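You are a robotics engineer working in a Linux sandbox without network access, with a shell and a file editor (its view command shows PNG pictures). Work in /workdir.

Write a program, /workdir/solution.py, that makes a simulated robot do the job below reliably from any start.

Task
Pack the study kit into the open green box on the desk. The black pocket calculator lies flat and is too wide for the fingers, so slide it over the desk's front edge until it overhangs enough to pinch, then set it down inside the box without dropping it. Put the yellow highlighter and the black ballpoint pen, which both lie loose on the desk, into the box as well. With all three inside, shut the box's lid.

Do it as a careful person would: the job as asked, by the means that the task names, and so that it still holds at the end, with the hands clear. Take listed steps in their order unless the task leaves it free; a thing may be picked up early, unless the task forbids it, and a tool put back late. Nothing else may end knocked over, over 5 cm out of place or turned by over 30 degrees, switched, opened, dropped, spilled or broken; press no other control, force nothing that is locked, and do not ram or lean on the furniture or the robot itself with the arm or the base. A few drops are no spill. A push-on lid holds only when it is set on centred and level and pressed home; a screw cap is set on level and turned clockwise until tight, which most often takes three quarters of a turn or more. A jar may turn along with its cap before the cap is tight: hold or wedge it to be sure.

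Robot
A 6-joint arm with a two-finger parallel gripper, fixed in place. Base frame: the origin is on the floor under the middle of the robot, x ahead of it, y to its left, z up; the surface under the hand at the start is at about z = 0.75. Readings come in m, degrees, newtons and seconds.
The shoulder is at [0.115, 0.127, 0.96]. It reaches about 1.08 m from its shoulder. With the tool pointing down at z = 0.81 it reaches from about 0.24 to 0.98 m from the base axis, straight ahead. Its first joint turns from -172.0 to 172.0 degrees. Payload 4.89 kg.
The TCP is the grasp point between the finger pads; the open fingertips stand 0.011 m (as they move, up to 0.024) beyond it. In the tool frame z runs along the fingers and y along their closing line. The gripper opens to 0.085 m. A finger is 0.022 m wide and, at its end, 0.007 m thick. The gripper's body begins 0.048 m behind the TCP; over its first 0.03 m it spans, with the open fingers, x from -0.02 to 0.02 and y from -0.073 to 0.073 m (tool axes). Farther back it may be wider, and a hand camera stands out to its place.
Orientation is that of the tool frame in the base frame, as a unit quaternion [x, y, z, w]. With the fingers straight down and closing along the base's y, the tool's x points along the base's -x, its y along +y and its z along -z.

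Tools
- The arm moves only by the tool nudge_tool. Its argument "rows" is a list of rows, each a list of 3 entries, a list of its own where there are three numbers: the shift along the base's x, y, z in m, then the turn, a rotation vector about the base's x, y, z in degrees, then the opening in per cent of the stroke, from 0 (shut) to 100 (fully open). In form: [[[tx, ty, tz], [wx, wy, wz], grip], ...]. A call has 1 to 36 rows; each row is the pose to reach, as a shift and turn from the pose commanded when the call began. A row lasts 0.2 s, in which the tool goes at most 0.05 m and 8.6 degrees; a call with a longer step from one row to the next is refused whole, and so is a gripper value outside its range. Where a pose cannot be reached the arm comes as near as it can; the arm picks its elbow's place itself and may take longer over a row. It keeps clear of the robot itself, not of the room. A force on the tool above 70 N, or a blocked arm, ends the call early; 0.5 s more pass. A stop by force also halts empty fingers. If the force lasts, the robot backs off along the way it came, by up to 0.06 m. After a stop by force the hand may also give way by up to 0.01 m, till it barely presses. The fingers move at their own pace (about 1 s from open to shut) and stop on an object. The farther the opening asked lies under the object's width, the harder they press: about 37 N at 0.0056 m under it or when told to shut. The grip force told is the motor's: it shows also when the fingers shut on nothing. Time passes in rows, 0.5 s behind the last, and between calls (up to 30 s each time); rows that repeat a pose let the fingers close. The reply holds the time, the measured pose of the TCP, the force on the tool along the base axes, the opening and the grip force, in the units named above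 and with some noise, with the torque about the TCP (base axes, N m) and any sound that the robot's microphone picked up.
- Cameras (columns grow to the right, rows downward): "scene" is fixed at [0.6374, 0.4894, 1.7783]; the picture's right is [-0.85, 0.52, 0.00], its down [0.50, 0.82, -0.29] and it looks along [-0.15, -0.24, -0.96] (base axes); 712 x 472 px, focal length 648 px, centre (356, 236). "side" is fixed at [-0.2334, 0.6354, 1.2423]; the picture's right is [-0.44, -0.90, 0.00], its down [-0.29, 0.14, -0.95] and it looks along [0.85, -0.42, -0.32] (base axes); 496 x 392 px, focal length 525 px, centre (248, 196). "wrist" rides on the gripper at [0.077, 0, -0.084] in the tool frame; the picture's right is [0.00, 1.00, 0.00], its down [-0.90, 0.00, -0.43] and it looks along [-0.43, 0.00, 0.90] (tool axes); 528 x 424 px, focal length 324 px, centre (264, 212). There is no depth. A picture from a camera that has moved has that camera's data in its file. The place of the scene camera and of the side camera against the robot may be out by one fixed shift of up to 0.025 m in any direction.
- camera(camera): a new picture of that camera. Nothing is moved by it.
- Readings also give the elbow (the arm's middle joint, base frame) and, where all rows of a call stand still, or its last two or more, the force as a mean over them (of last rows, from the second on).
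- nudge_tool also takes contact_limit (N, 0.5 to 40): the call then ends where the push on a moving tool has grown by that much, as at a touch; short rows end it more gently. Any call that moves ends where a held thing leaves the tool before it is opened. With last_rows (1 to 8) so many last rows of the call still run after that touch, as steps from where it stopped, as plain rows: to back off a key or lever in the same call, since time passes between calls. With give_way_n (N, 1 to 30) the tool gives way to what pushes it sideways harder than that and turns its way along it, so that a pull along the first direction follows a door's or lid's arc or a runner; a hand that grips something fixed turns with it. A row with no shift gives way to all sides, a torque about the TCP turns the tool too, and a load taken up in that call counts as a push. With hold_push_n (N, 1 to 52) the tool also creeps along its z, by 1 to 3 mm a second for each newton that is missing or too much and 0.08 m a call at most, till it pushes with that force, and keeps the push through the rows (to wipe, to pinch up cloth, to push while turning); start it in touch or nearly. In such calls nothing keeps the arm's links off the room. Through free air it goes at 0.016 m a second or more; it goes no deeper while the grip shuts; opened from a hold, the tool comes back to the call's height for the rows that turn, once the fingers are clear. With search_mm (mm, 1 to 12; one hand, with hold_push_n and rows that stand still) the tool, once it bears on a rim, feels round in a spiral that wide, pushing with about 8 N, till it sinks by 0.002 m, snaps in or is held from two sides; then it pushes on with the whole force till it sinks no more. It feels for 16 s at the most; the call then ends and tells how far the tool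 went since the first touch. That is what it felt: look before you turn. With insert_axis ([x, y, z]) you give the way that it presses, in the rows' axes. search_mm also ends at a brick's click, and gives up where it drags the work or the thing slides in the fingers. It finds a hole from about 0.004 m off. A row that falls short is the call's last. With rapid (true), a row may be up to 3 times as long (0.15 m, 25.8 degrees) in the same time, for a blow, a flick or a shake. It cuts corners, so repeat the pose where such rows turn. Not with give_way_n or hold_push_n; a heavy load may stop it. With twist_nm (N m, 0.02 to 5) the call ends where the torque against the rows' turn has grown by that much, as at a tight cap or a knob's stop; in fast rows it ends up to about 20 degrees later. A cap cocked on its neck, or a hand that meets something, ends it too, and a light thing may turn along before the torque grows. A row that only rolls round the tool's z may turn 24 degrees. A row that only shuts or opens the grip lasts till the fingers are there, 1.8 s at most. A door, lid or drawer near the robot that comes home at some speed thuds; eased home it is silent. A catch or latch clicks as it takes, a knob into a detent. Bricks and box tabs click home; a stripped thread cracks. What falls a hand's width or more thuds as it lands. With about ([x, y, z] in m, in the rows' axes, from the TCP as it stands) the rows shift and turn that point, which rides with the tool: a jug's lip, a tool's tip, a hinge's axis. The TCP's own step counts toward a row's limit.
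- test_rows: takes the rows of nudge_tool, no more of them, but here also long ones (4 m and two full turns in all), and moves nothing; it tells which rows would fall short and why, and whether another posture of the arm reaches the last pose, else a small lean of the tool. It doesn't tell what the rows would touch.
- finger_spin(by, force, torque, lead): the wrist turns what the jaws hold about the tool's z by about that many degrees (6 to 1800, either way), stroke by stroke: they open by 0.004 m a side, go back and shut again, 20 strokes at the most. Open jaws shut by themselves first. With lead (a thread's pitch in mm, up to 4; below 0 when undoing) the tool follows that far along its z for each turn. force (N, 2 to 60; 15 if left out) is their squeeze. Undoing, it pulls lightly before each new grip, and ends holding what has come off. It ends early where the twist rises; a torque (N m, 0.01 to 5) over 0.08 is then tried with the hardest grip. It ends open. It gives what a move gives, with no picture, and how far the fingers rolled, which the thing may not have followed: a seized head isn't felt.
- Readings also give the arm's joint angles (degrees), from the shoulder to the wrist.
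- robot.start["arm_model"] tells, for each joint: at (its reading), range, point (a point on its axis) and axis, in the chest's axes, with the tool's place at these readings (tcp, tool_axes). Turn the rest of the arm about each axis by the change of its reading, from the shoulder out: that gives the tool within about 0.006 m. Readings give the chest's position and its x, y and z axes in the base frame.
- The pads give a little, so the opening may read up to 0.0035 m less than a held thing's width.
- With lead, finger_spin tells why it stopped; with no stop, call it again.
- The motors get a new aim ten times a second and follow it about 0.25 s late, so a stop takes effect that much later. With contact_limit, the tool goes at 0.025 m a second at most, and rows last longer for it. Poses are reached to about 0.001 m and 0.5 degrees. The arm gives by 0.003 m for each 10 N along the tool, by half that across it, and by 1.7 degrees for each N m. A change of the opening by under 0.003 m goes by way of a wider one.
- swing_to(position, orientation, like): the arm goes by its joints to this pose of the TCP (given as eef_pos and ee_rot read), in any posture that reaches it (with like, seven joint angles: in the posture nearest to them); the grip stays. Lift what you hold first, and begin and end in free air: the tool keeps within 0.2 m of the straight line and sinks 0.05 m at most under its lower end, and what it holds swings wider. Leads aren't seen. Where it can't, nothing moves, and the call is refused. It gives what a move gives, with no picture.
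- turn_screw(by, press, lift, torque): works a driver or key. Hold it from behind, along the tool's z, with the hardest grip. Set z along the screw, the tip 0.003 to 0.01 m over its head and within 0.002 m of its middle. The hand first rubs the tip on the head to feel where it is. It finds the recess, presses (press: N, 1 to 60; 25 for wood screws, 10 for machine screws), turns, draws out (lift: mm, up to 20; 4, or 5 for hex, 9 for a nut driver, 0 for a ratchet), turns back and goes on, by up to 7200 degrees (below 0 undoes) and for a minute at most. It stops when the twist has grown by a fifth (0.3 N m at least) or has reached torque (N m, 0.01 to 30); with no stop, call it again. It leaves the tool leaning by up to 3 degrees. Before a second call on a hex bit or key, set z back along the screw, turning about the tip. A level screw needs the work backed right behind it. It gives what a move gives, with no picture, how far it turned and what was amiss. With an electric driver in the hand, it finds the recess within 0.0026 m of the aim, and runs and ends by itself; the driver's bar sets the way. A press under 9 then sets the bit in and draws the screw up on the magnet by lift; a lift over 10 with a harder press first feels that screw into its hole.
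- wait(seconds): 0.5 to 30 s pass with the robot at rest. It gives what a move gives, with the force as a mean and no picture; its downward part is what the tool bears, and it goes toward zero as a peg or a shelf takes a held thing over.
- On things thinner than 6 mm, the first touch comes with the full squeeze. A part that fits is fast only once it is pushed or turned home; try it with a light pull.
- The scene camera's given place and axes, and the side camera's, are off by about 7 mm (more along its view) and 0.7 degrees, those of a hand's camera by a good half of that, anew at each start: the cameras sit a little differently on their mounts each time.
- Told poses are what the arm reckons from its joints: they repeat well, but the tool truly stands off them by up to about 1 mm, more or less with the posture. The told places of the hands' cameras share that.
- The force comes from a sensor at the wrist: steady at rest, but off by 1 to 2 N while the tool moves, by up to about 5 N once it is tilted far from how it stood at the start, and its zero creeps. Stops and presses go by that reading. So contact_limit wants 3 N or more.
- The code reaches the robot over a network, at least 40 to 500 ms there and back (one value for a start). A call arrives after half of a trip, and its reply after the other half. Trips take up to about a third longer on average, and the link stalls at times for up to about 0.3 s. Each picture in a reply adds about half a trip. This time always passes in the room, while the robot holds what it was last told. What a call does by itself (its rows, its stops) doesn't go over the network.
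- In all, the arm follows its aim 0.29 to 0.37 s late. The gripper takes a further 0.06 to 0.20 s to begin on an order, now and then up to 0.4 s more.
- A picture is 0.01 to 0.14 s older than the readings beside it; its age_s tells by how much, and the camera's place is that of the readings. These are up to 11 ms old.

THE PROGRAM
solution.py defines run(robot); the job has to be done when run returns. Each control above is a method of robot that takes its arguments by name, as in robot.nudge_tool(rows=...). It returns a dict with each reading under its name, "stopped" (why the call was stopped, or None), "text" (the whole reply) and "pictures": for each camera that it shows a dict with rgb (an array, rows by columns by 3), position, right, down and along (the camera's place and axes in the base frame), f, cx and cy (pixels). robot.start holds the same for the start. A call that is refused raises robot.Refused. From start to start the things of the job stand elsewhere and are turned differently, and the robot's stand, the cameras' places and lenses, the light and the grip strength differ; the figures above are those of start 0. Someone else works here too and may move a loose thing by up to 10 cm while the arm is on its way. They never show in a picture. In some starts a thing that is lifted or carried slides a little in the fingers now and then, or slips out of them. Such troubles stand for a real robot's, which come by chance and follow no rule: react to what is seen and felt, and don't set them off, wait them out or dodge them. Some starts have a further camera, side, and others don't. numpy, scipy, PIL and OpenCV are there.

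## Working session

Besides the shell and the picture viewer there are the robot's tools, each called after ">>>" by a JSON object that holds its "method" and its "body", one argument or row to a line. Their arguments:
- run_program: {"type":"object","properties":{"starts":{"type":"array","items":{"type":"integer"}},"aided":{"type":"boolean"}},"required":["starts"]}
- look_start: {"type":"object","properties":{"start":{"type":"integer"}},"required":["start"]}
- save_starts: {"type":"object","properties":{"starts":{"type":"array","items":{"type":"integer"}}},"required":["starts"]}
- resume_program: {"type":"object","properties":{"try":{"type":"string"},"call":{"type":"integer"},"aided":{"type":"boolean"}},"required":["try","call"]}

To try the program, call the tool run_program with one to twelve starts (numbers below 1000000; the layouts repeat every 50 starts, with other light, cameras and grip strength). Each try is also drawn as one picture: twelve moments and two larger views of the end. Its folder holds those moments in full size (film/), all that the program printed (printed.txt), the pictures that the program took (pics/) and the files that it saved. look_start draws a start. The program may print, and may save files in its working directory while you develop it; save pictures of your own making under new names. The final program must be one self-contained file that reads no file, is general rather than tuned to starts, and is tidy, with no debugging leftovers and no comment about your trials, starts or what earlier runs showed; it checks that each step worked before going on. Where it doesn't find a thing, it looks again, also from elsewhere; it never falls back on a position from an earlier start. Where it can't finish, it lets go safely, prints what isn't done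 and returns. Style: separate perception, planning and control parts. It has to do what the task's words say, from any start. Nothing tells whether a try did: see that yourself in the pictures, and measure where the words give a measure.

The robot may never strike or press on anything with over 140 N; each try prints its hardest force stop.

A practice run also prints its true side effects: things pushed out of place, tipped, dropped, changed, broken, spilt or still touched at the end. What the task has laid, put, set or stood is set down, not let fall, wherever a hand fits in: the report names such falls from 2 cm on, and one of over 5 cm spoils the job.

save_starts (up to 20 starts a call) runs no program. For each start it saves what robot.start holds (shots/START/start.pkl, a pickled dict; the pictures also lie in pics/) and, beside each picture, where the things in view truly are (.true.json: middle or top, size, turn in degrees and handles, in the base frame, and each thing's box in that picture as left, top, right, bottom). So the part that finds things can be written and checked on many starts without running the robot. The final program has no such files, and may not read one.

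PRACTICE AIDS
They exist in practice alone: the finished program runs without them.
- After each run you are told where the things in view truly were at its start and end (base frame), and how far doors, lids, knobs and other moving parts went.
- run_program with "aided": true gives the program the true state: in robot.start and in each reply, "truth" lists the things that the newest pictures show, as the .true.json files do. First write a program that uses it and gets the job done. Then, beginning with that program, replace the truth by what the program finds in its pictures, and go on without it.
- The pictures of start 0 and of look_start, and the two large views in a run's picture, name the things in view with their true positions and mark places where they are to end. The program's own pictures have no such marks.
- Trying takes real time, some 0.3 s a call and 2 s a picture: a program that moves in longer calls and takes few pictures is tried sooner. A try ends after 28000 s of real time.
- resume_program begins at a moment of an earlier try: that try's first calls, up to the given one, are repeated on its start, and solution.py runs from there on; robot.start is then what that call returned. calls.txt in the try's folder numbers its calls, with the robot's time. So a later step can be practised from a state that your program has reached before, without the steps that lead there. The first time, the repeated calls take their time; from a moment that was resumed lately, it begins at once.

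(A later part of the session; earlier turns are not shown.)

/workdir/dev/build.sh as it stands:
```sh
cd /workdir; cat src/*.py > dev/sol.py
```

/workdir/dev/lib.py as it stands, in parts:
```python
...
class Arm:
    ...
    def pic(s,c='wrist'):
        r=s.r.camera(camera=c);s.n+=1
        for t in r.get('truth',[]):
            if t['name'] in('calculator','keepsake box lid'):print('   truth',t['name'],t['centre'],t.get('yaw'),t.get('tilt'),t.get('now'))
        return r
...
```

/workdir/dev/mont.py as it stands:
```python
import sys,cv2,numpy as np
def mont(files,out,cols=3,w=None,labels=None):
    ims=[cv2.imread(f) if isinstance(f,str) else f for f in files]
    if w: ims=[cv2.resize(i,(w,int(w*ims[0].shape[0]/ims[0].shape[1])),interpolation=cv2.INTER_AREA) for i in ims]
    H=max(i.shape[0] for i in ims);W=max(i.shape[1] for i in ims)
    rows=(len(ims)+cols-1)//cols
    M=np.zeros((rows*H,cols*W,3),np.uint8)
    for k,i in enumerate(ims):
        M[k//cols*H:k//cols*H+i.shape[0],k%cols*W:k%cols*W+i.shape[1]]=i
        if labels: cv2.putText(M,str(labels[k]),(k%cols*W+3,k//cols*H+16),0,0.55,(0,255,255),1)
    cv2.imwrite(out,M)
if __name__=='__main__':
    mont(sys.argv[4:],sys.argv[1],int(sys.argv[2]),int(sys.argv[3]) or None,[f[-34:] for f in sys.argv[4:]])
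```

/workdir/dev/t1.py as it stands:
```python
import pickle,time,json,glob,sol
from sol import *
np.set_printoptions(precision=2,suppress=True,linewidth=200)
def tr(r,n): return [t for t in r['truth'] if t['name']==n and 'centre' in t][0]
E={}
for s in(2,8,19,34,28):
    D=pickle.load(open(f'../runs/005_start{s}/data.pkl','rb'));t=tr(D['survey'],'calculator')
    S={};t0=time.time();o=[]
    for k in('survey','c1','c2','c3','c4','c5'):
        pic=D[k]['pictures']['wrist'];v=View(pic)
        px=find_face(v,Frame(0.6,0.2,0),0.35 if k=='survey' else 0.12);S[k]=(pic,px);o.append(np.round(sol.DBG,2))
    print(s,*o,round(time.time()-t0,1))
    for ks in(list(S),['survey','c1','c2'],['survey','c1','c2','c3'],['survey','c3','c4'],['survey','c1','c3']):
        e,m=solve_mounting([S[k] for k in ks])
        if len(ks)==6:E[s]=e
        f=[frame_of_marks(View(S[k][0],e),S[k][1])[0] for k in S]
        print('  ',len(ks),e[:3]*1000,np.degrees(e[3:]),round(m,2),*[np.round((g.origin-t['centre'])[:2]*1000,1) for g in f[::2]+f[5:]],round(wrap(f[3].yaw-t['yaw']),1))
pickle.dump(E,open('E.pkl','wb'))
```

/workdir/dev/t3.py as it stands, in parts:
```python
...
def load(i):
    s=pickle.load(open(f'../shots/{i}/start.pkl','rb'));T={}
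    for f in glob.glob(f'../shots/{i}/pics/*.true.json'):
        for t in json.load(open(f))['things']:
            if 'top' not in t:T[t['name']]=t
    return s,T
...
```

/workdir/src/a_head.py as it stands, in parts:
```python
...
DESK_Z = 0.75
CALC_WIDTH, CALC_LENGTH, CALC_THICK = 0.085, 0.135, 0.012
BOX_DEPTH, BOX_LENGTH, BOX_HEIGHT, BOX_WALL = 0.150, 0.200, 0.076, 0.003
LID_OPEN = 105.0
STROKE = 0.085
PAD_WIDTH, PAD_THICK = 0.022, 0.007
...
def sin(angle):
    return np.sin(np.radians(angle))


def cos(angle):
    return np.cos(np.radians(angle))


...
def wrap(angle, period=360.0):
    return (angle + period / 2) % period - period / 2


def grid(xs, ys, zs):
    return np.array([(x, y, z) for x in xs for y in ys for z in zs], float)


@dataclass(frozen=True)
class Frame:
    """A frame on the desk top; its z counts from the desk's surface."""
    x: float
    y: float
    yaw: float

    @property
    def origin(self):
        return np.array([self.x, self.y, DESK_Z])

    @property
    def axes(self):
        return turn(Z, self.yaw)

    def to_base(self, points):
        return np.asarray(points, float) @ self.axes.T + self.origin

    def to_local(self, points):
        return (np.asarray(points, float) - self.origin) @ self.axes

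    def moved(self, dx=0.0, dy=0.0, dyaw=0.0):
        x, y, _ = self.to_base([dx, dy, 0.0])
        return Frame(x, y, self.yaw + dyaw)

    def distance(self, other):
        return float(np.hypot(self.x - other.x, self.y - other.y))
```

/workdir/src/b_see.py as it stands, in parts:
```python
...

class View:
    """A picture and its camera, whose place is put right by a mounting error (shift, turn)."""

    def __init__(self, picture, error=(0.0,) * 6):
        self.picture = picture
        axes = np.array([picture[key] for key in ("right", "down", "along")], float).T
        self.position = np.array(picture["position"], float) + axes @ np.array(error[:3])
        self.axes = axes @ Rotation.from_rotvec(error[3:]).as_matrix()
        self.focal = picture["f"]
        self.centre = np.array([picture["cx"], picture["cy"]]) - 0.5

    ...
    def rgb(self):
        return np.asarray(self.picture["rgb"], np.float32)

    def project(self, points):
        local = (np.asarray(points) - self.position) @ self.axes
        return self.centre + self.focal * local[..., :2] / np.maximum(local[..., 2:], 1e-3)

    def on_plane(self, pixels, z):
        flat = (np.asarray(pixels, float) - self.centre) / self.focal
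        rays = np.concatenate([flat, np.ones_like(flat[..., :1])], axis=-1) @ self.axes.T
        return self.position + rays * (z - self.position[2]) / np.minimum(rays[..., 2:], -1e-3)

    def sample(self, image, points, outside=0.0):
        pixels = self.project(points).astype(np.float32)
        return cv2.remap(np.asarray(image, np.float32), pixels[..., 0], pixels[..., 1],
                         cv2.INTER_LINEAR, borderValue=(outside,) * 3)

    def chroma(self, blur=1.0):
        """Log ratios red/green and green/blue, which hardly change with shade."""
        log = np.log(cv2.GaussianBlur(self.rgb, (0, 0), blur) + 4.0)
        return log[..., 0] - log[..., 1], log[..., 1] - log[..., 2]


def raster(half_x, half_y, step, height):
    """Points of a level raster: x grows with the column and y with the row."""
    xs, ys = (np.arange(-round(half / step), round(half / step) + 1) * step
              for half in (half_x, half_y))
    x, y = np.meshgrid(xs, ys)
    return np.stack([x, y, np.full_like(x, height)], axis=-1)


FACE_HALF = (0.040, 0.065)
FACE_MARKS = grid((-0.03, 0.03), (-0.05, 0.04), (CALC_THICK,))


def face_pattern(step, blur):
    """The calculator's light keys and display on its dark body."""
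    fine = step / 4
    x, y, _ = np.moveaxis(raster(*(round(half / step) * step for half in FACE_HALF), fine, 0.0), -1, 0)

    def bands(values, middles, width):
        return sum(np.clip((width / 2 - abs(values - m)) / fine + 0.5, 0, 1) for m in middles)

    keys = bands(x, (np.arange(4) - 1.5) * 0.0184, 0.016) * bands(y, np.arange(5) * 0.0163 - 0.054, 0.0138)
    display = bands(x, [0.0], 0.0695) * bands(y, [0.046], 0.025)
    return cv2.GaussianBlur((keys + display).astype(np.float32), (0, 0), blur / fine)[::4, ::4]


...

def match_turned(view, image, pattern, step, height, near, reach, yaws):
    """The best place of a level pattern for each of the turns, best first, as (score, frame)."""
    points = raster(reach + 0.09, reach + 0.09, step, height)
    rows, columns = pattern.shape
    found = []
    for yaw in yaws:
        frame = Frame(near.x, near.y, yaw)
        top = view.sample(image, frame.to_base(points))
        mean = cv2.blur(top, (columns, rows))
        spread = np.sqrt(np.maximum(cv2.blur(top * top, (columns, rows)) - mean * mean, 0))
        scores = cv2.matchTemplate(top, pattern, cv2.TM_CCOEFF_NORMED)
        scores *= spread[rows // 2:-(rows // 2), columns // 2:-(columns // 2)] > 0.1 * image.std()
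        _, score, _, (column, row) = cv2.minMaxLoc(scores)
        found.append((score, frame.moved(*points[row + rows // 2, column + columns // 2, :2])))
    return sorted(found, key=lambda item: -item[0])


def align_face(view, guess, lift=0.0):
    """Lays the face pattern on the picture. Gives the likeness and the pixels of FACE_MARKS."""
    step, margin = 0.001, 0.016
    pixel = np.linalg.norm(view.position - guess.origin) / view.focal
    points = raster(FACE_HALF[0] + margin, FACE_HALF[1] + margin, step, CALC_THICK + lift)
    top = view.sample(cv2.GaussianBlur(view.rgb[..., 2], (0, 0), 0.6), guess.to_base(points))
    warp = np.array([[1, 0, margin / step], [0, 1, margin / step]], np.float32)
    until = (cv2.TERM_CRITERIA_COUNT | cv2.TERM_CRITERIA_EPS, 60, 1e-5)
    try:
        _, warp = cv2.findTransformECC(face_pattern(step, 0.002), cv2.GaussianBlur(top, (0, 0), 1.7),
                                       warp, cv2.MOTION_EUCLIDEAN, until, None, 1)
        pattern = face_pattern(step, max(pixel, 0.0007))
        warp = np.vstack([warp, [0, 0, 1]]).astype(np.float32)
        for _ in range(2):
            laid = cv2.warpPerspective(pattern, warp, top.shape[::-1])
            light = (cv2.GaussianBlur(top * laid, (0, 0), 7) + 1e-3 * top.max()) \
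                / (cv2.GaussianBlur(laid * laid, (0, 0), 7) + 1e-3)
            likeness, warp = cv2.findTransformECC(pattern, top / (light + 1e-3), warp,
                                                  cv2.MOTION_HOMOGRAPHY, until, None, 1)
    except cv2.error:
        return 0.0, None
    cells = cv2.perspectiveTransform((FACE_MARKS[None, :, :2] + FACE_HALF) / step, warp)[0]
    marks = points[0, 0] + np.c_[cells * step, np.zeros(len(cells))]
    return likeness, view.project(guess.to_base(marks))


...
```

```bash
cd /workdir; python3 - <<'E'
s=open('src/b_see.py').read()
s=s.replace("FACE_HALF = (0.040, 0.065)\nFACE_MARKS = grid((-0.03, 0.03), (-0.05, 0.04), (CALC_THICK,))","FACE_HALF = (0.040, 0.065)\nFACE_HEIGHT = 0.0142\nFACE_MARKS = grid((-0.03, 0.03), (-0.05, 0.04), (FACE_HEIGHT,))")
s=s.replace("* 0.0184, 0.016) * bands(y, np.arange(5) * 0.0163 - 0.054, 0.0138)","* 0.0181, 0.0157) * bands(y, np.arange(5) * 0.016 - 0.053, 0.0136)")
s=s.replace("0.0695) * bands(y, [0.046], 0.025)","0.0683) * bands(y, [0.0452], 0.0246)")
s=s.replace("CALC_THICK + lift","FACE_HEIGHT + lift")
s=s.replace('''        """Log ratios red/green and green/blue, which hardly change with shade."""
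        log = np.log(cv2.GaussianBlur(self.rgb, (0, 0), blur) + 4.0)
        return log[..., 0] - log[..., 1], log[..., 1] - log[..., 2]
''','''        """Log ratios red/green and green/blue, freed of colour cast by the desk's wood."""
        log = np.log(cv2.GaussianBlur(self.rgb, (0, 0), blur) + 4.0)
        ratios = log[..., :2] - log[..., 1:]
        wood = (abs(ratios - WOOD) < (0.13, 0.25)).all(axis=-1) & (log[..., 1] > np.log(45.0))
        if wood.mean() > 0.04:
            ratios -= np.median(ratios[wood], axis=0) - WOOD
        return ratios[..., 0], ratios[..., 1]

    def covered(self, solids):
        """The mask of convex solids, each given by its corners."""
        mask = np.zeros(self.picture["rgb"].shape[:2], np.uint8)
        for corners in solids:
            pixels = np.clip(self.project(corners), -5000, 5000).round().astype(np.int32)
            cv2.fillConvexPoly(mask, cv2.convexHull(pixels), 1)
        return mask

    def unseen(self):
        """The mask of the picture's border and of what the fingers hide."""
        mask = cv2.dilate(self.covered(self.fingers), disc(12))
        mask[:3], mask[-3:], mask[:, :3], mask[:, -3:] = 1, 1, 1, 1
        return mask > 0


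def disc(radius):
    return cv2.getStructuringElement(cv2.MORPH_ELLIPSE, (2 * radius + 1,) * 2)
''')
s=s.replace('''    def __init__(self, picture, error=(0.0,) * 6):
        self.picture = picture
''','''    def __init__(self, picture, error=(0.0,) * 6, fingers=()):
        self.picture = picture
        self.fingers = fingers
''')
s=s.replace("class View:","WOOD = np.array([0.37, 0.53], np.float32)\n\n\nclass View:")
s+='''def find_desk_edge(view, near, reach):
    """A frame on the desk's front edge with x pointing into the desk, or None."""
    red, _ = view.chroma()
    wood = np.where(view.unseen(), 0.0, np.where(red > 0.25, 1.0, -1.0))
    step, band = 0.003, 10
    points = raster(reach, 0.35, step, 0.0)
    best, edge = 0.0, None
    for dyaw in np.arange(-24.0, 25.0, 1.5):
        frame = near.moved(dyaw=dyaw)
        profile = view.sample(wood, frame.to_base(points)).sum(axis=0) * step
        means = np.convolve(profile, np.ones(band) / band, "valid")
        rise = np.minimum(means[band:], (means[band:] - means[:-band]) / 2)
        if rise.max() > max(best, 0.05):
            best, edge = rise.max(), frame.moved(points[0, rise.argmax() + band, 0])
    if edge is None:
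        return None

    step = 0.0005
    points = raster(0.02, 0.3, step, 0.0)[::8]
    world = edge.to_base(points)
    warmth = cv2.GaussianBlur(view.rgb[..., 0] - view.rgb[..., 1], (0, 0), 0.8)
    slope = np.gradient(cv2.GaussianBlur(view.sample(warmth, world), (0, 0), 1.5), axis=1)
    kinds = view.sample(wood, world)
    usable = (view.sample(view.unseen(), world, 1.0).max(axis=1) == 0) & (kinds[:, -20:].mean(axis=1) > 0.8)
    if usable.sum() < 15:
        return None
    across, along = points[0, slope[usable].argmax(axis=1), 0], points[usable, 0, 1]
    fit = least_squares(lambda line: line[0] + line[1] * along - across, [np.median(across), 0.0],
                        loss="cauchy", f_scale=0.0005, x_scale=0.001)
    inliers = along[abs(fit.fun) < 0.0015]
    if len(inliers) < 0.6 * len(along) or np.ptp(inliers) < 0.12:
        return None
    return edge.moved(fit.x[0], dyaw=-np.degrees(fit.x[1]))


@dataclass(frozen=True)
class Box:
    """The box, with the frame's x pointing to the hinge, and how far its lid is open."""
    frame: Frame
    lid: float

    def lid_point(self, radius, rise, angle, along=0.0):
        """A point of the lid: so far from the hinge and so far over the lid's underside."""
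        return self.frame.to_base([BOX_DEPTH / 2 - radius * cos(angle) + rise * sin(angle), along,
                                   BOX_HEIGHT + radius * sin(angle) + rise * cos(angle)])

    def solids(self):
        ends = (-BOX_LENGTH / 2, BOX_LENGTH / 2)
        body = self.frame.to_base(grid((-BOX_DEPTH / 2, BOX_DEPTH / 2), ends, (0.0, BOX_HEIGHT)))
        lid = [self.lid_point(radius, rise, self.lid, end)
               for radius, rise, end in grid((0.0, LID[0]), (LID[1], LID[2]), ends)]
        return body, np.array(lid)

LID=[0.15,0,0.008]
def outline_distance(view, solids, pixels):
    """How far pixels lie outside the outline of convex solids."""
    distances = []
    for corners in solids:
        projected = view.project(corners)
        hull = projected[cv2.convexHull(projected.astype(np.float32), returnPoints=False)[:, 0]]
        sides = np.roll(hull, -1, axis=0) - hull
        normals = np.c_[sides[:, 1], -sides[:, 0]] / (np.linalg.norm(sides, axis=1)[:, None] + 1e-9)
        distances.append((pixels @ normals.T - (hull * normals).sum(axis=1)).max(axis=1))
    return np.min(distances, axis=0)


def find_box(view, guess=None):
    """Fits the outline of box and lid to the largest green patch. Gives a Box or None."""
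    red, yellow = view.chroma()
    green = ((red < 0.0) & (yellow - 2 * red > 0.5)).astype(np.uint8)
    green = cv2.morphologyEx(cv2.morphologyEx(green, cv2.MORPH_OPEN, disc(1)), cv2.MORPH_CLOSE, disc(4))
    contours, _ = cv2.findContours(green, cv2.RETR_EXTERNAL, cv2.CHAIN_APPROX_NONE)
    contour = max(contours, key=cv2.contourArea, default=None)
    if contour is None or cv2.contourArea(contour) < 1500:
        return None
    seen = ~view.unseen()
    patch = (cv2.drawContours(np.zeros_like(green), [contour], 0, 1, cv2.FILLED) > 0) & seen
    outline = contour[::3, 0]
    outline = outline[seen[outline[:, 1], outline[:, 0]]]
    if len(outline) < 40:
        return None

    def fit(start):
        values = [start.frame.x, start.frame.y, start.frame.yaw, start.lid, 0.0]
        for scale in (10.0, 1.0):
            values = least_squares(
                lambda v: outline_distance(view, Box(Frame(*v[:3]), v[3]).solids(), outline) - v[4],
                values, loss="cauchy", f_scale=scale, x_scale=[0.001, 0.001, 0.5, 1.0, 0.5], max_nfev=30,
                bounds=([-np.inf] * 3 + [-3.0, -2.0], [np.inf] * 3 + [LID_OPEN + 10.0, 2.0])).x
        box = Box(Frame(values[0], values[1], wrap(values[2])), values[3])
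        model = (view.covered(box.solids()) > 0) & seen
        return (model & patch).sum() / (model | patch).sum(), box

    overlap, box = fit(guess) if guess else (0.0, None)
    if overlap < 0.93:
        x, y, _ = view.on_plane(np.argwhere(patch).mean(axis=0)[::-1], DESK_Z + BOX_HEIGHT)
        starts = [Box(Frame(x, y, yaw).moved(-0.04 * lid / LID_OPEN), lid)
                  for yaw in (-50.0, -20.0, 0.0, 20.0, 50.0) for lid in (LID_OPEN, 5.0)]
        overlap, box = max([(overlap, box)] + [fit(start) for start in starts], key=lambda item: item[0])
    global DBG;DBG=(overlap,outline)
    return box if overlap > 0.88 else None


@dataclass(frozen=True)
class Rod:
    """A pen-like thing; its frame's x runs along it."""
    name: str
    length: float
    thick: float
    yellow: bool


HIGHLIGHTER = Rod("highlighter", 0.120, 0.014, True)
PEN = Rod("pen", 0.135, 0.008, False)


def rod_mask(view, rod, near):
    """Pixels that may belong to the rod: yellow ones, or narrow dark streaks."""
    if rod.yellow:
        red, yellow = view.chroma(0.7)
        return (yellow > 1.05) & (red > -0.1) & (red < 0.35) & (view.rgb[..., 1] > 20)
    pixel = np.linalg.norm(view.position - near.origin) / view.focal
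    value = cv2.GaussianBlur(view.rgb, (0, 0), 0.7).max(axis=-1)
    around = cv2.morphologyEx(value, cv2.MORPH_CLOSE, disc(int(0.009 / pixel) + 2))
    return (value < 0.55 * around - 3) & ~view.unseen()


def find_rod(view, rod, near, reach, lift=0.0):
    """The frame of a rod that lies level, or None."""
    mask = rod_mask(view, rod, near).astype(np.float32)
    step, height = 0.002, lift + rod.thick / 2
    x, y, _ = np.moveaxis(raster(rod.length / 2 + 0.025, rod.thick / 2 + 0.012, step, 0.0), -1, 0)
    bar = ((abs(x) < rod.length / 2) & (abs(y) <= rod.thick / 2)).astype(np.float32)
    matches = match_turned(view, cv2.GaussianBlur(mask, (0, 0), 1.0), cv2.GaussianBlur(bar, (0, 0), 0.8),
                           step, height, near, reach, np.arange(-90.0, 90.0, 4.0), count=3)
    points = raster(rod.length / 2 + 0.04, rod.thick / 2 + 0.005, 0.0005, height)
    for score, frame in matches[:30]:
        if score < 0.55:
            break
        for _ in range(2):
            inside = view.sample(mask, frame.to_base(points)) > 0.5
            joined = cv2.dilate(inside.astype(np.uint8), np.ones((1, 9), np.uint8))
            _, labels = cv2.connectedComponents(joined)
            x, y, _ = points[inside & (labels == np.bincount(labels[inside], minlength=1).argmax())].T
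            if len(x) < 100:
                break
            slope, offset = np.polyfit(x, y, 1)
            middle = (x.min() + x.max()) / 2
            frame = frame.moved(middle, offset + slope * middle, np.degrees(slope))
        else:
            thick = len(x) * 0.0005 ** 2 / np.ptp(x)
            global DBG;DBG=(score,np.ptp(x),thick)
            if abs(np.ptp(x) - rod.length) < 0.02 and 0.65 < thick / rod.thick < 1.7:
                return frame
    return None


'''
s=s.replace("near, reach, yaws):\n    \"\"\"The best place of","near, reach, yaws, count=1):\n    \"\"\"The best places of")
s=s.replace('''        _, score, _, (column, row) = cv2.minMaxLoc(scores)
        found.append((score, frame.moved(*points[row + rows // 2, column + columns // 2, :2])))
''','''        for _ in range(count):
            _, score, _, (column, row) = cv2.minMaxLoc(scores)
            found.append((score, frame.moved(*points[row + rows // 2, column + columns // 2, :2])))
            cv2.ellipse(scores, (column, row), (columns, rows // 2), 0, 0, 360, 0, cv2.FILLED)
''')
open('src/b_see.py','w').write(s)
s=open('src/a_head.py').read()
s+='''@dataclass(frozen=True)
class Pose:
    """A position with a rotation matrix."""
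    position: np.ndarray
    axes: np.ndarray

    def to_base(self, points):
        return np.asarray(points, float) @ self.axes.T + self.position

    def shifted(self, shift):
        return Pose(self.position + shift, self.axes)

    def carrying(self, local):
        return Pose(self.to_base(local.position), self.axes @ local.axes)


def tip_reach(opening):
    """How far the fingertips stand beyond the TCP; they swing forward on a link as they shut."""
    return float(np.sqrt(0.0575 ** 2 - (opening / 2 - 0.0057) ** 2) - 0.033)


def finger_outline(opening):
    """The outer side of a finger as (y, z) in the tool frame, from its tip to the palm."""
    inner, tip, share = opening / 2, tip_reach(opening), opening / STROKE
    return np.array([(inner, tip), (inner + PAD_THICK, tip), (inner + 0.014, tip - 0.034),
                     (inner + 0.031, tip - 0.047), (0.062 + 0.008 * share ** 0.5, -0.060 - 0.024 * share),
                     (0.062 + 0.008 * share ** 0.5, -0.070 - 0.024 * share), (0.04, -0.1)])


def finger_solids(pose, opening):
    """Convex hulls of the pad and of the linkage of each finger."""
    outline = finger_outline(opening)
    pad = np.vstack([outline[:3], (opening / 2, outline[3, 1])])
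    linkage = np.vstack([outline[2:5], (opening / 2, outline[2, 1]), (0.0, -0.07)])
    return [pose.to_base([(x, side * y, z) for y, z in part for x in (-half, half)])
            for side in (-1, 1) for part, half in ((pad, PAD_WIDTH / 2), (linkage, 0.02))]


'''
open('src/a_head.py','w').write(s)
E
sh dev/build.sh; cd dev; python3 t1.py | grep -v "^   3"
cat > t4.py <<'E'
import pickle,time,sol
from sol import *
np.set_printoptions(precision=1,suppress=True,linewidth=200)
def tr(D,n): return [t for k in D for t in D[k]['truth'] if t['name']==n and 'centre' in t][0]
E=pickle.load(open('E.pkl','rb'))
def wview(pic,e,w=0.085):
    A=np.array([pic[k] for k in('right','down','along')]).T;Ct=np.array([[0,1,0],[-.9031,0,-.4295],[-.4295,0,.9031]]).T
    R=A@Ct.T;p=np.array(pic['position'])-R@[0.0774,0,-0.0858]
    return View(pic,e,finger_solids(Pose(p,R),w))
if __name__=='__main__':
  for s in E:
    D=pickle.load(open(f'../runs/005_start{s}/data.pkl','rb'));V={k:wview(D[k]['pictures']['wrist'],E[s]) for k in D}
    c=tr(D,'calculator')['centre'];o=[]
    for k in('survey','c1','c2','c3','c5','b1','b2'):
        e=find_desk_edge(V[k],Frame(c[0],c[1],0),0.3);o.append(e and (k,round(e.x,4),round(e.yaw,1)))
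    print(s,*[x and '%s %.4f %.1f|'%x for x in o])
    t=tr(D,'keepsake box');o=[];O=[]
    for k in('survey','b1','b2','b3'):
        t0=time.time();b=find_box(V[k]);O.append((V[k],sol.DBG[1]))
        o.append(b and '%s %s %.1f %.1f %.2f %.1fs|'%(k,(b.frame.origin-t['centre'])[:2]*1000,b.frame.yaw-t['yaw']-90,b.lid,sol.DBG[0],time.time()-t0))
    print('  ',*o)
    def f(x):
        sol.LID[:]=x[3:6]
        return np.concatenate([outline_distance(v,Box(Frame(*x[:3]),105).solids(),p)-x[6] for v,p in O])
    print('   lid',least_squares(f,[b.frame.x,b.frame.y,b.frame.yaw,.15,0,.008,0],loss='cauchy',x_scale='jac').x[3:]*1000);sol.LID[:]=[.15,0,.008]
    for rod,n,ks in((HIGHLIGHTER,'highlighter',('survey','h')),(PEN,'ballpoint pen',('survey','p','p2'))):
        t=tr(D,n);o=[]
        for k in ks:
            t0=time.time();r=find_rod(V[k],rod,*((Frame(0.62,0.1,0),0.4) if k=='survey' else (Frame(*t['centre'][:2],0),0.12)))
            o.append(r and '%s %s %.1f %s %.1fs|'%(k,(r.origin-t['centre'])[:2]*1000,r.yaw,np.array(sol.DBG)*[100,1000,1000],time.time()-t0))
        print('  ',*o)
E
python3 t4.py
```

```text
2 [0.9  0.98] [0.9  0.98] [0.88 0.97] [0.85 0.98] [0.9  0.99] [0.92 0.98] 3.2
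   6 [2.23 0.06 1.33] [-0.26  0.25  0.06] 0.25 [0.8 0.3] [0.8 0.6] [0.5 0.3] [0.6 0.4] -0.2
   4 [ 2.64 -0.    1.46] [-0.28  0.26 -0.19] 0.22 [0.8 0.3] [0.8 0.5] [0.2 0.5] [0.6 0.7] 0.0
8 [0.93 0.99] [0.9  0.99] [0.89 0.99] [0.89 0.99] [0.86 0.99] [0.92 0.99] 3.0
   6 [-0.23 -0.2   5.06] [-0.18 -0.2  -0.02] 0.18 [ 0.4 -0.6] [ 0.6 -0.5] [ 0.4 -0.5] [ 0.4 -0.5] 0.4
   4 [-0.09  0.02  4.83] [-0.16 -0.2  -0.09] 0.16 [ 0.5 -0.6] [ 0.6 -0.6] [ 0.4 -0.3] [ 0.5 -0.4] 0.4
19 [0.95 0.97] [0.96 0.99] [0.94 0.98] [0.87 0.98] [0.88 0.99] [0.95 0.98] 3.2
   6 [ 0.69  0.91 -5.66] [-0.06  0.1  -0.17] 0.21 [ 0.4 -0.4] [ 0.3 -0.7] [ 0.3 -0.4] [ 0.1 -0.7] 0.0
   4 [ 0.45  1.32 -5.83] [ 0.    0.1  -0.03] 0.14 [ 0.2 -0.7] [ 0.3 -0.6] [ 0.6 -0.4] [ 0.1 -0.9] -0.1
34 [0.98 0.99] [0.98 0.99] [0.94 0.99] [0.89 0.99] [0.95 0.99] [0.96 0.99] 3.2
   6 [-1.82 -1.69 -3.28] [0.05 0.62 0.09] 0.17 [ 1.9 -0.7] [ 1.8 -0.4] [ 1.7 -0.5] [ 1.6 -0.4] 0.1
   4 [-1.91 -1.59 -3.4 ] [0.06 0.64 0.04] 0.12 [ 1.9 -0.6] [ 1.7 -0.4] [ 1.7 -0.5] [ 1.5 -0.4] 0.2
28 [0.91 0.97] [0.93 0.98] [0.9  0.97] [0.86 0.97] [0.87 0.99] [0.87 0.98] 3.3
   6 [2.52 0.84 1.26] [ 0.34 -0.3   0.13] 0.25 [ 1.  -1.3] [ 0.7 -1.5] [ 0.8 -1.6] [ 0.8 -1.9] -0.2
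   4 [2.76 0.67 0.69] [ 0.31 -0.34  0.14] 0.2 [ 1.1 -1.3] [ 0.7 -1.4] [ 0.7 -1.6] [ 0.8 -1.8] -0.3
2 survey 0.4310 -0.2| c1 0.4312 -0.3| c2 0.4311 -0.2| c3 0.4308 -0.2| c5 0.4311 -0.2| b1 0.4297 -0.3| b2 0.4302 -0.2|
   survey [3.4 1.9] -0.0 106.0 0.96 1.3s| b1 [ 4.8 -0.4] -0.5 104.5 0.99 1.1s| b2 [ 0.9 -0.2] -0.0 109.0 0.99 1.1s| b3 [ 0.8 -0.4] -0.3 107.2 0.99 1.2s|
   lid [  152.2     0.8     9.1 -1131.6]
   survey [ 3.8 -1.9] -0.8 [ 89.3 121.   17.9] 1.5s| h [ 3.5 -0.9] -0.5 [ 90.  124.5  16.2] 0.3s|
   survey [ 2.1 -1.1] -0.3 [ 90.3 133.   10.6] 1.5s| p [ 3.  -0.3] -0.3 [ 81.8 135.5   8.6] 0.3s| p2 [85.1 -1.5] -90.4 [ 93.3 141.    8.7] 0.3s|
8 survey 0.4303 -0.0| c1 0.4301 -0.2| c2 0.4302 -0.1| c3 0.4295 0.0| c5 0.4300 -0.1| b1 0.4300 -0.0| b2 0.4296 -0.1|
   survey [1.  1.9] -0.1 106.4 0.97 1.0s| b1 [2.9 0. ] -0.3 104.5 0.98 1.0s| b2 [-0.2  0.2] 0.0 111.4 0.99 1.1s| b3 [ 0.  -0.4] -0.2 107.1 0.99 1.4s|
   lid [  152.2     0.7     9.1 -1068.1]
   survey [ 4.6 -0.9] -0.8 [ 87.7 118.5  18.3] 1.5s| h [2.8 0. ] -0.3 [ 90.2 123.   16.3] 0.2s|
   survey [ 1.8 -0.7] 0.1 [ 91.7 131.5   9. ] 1.6s| p [2.5 0.1] 0.0 [ 82.2 132.    8.3] 0.3s| p2 [83.  1.] -90.4 [ 85.9 139.    6.7] 0.2s|
19 survey 0.5302 0.1| c1 0.5296 -0.1| c2 0.5298 -0.1| c3 0.5298 -0.1| c5 0.5297 -0.1| b1 0.5296 -0.1| b2 0.5300 -0.0|
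   survey [2. 1.] -0.0 115.0 0.96 0.8s| b1 [ 3.7 -0.2] 0.2 105.1 0.99 1.2s| b2 [ 0.2 -0.1] 0.8 103.6 0.99 1.0s| b3 [ 0.4 -0.4] 0.1 106.9 0.99 1.1s|
   lid [ 152.3    0.9    8.6 -851.7]
   survey [ 4.9 -0.8] -1.1 [ 85.6 122.   19.3] 1.6s| h [ 3.  -0.3] -0.5 [ 88.9 122.5  17.1] 0.2s|
   survey [ -6.  405.1] 9.0 [ 80.3 149.    8.5] 2.0s| p [ 2.5 -0. ] 0.1 [ 81.  130.    8.8] 0.3s| p2 [83.  -0.5] -90.0 [ 92.4 137.    8.2] 0.3s|
34 survey 0.4817 0.1| c1 0.4812 0.0| c2 0.4811 0.1| c3 0.4813 -0.1| c5 0.4812 0.0| b1 0.4817 0.1| b2 0.4816 0.1|
   survey [3.  0.6] -0.0 109.1 0.96 0.9s| b1 [ 4.2 -0.3] 0.5 106.5 0.99 1.0s| b2 [1.  0.2] 0.4 106.2 0.99 1.1s| b3 [1.2 0.2] 0.3 107.1 0.99 1.2s|
   lid [154.5   0.    8.   -0. ]
   survey [ 6.1 -1.6] -0.3 [ 86.2 121.   19.6] 1.5s| h [ 4.  -0.6] -0.3 [ 89.1 123.   16.9] 0.2s|
   survey [ 4.9 -0.7] -0.1 [ 91.7 130.   10.7] 1.6s| p [ 4.  -0.5] 0.2 [ 80.6 133.5   8.7] 0.3s| p2 [85.5  1.5] -90.1 [ 94.3 139.    8.1] 0.3s|
28 survey 0.5314 0.1| c1 0.5309 -0.0| c2 0.5307 -0.1| None c5 0.5307 0.0| b1 0.5305 -0.1| b2 0.5309 -0.0|
   survey [2.2 1.7] -0.3 103.5 0.96 1.2s| b1 [ 4.5 -0.8] -0.3 104.8 0.99 1.2s| b2 [ 0.7 -0.9] 0.1 111.3 0.99 1.1s| b3 [ 0.5 -1.1] -0.2 107.6 0.99 1.1s|
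   lid [  151.6     1.1    11.  -1016.5]
   survey [ 6.1 -1.8] -0.5 [ 90.5 125.   17.8] 1.4s| h [ 3.5 -1.1] -0.3 [ 89.9 124.5  16.2] 0.2s|
   survey [-59.3 331.2] -61.0 [ 67.9 137.    7.3] 1.5s| p [ 2.7 -0.7] 0.2 [ 78.7 137.    8.1] 0.3s| p2 [84.9 -1.3] -90.2 [ 92.1 141.    8.5] 0.3s|
```

```bash
cd /workdir/dev; cat > t5.py <<'E'
from t4 import *
from mont import mont
ims=[];sol.LID[:]=[.152,.001,.009]
for s,k in((2,'b1'),(19,'survey'),(28,'survey')):
    D=pickle.load(open(f'../runs/005_start{s}/data.pkl','rb'));v=wview(D[k]['pictures']['wrist'],E[s])
    b=find_box(v);im=v.picture['rgb'][...,::-1].copy();print(b)
    im[rod_mask(v,PEN,Frame(.62,.1,0))]=(255,0,0);im[v.unseen()]//=2
    im=cv2.resize(im,None,fx=1.25,fy=1.25)
    for p in sol.DBG[1]: cv2.circle(im,tuple(((p+.5)*1.25).astype(int)),1,(0,0,255))
    for c in b.solids(): cv2.polylines(im,[cv2.convexHull(((v.project(c)+.5)*1.25).astype(np.int32))],True,(255,255,255))
    ims.append(im)
mont(ims,'m1.png',3)
E
python3 t5.py
```

```text
Box(frame=Frame(x=np.float64(0.5592084499094637), y=np.float64(0.45269759352319194), yaw=np.float64(-0.47068886244264263)), lid=np.float64(102.8270979376532))
Box(frame=Frame(x=np.float64(0.6489930738601501), y=np.float64(0.38398728657706743), yaw=np.float64(8.010978006668523)), lid=np.float64(114.99999999999999))
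Box(frame=Frame(x=np.float64(0.6571525451909648), y=np.float64(0.5047487555637895), yaw=np.float64(-0.24954110193968404)), lid=np.float64(101.85932431499859))
```

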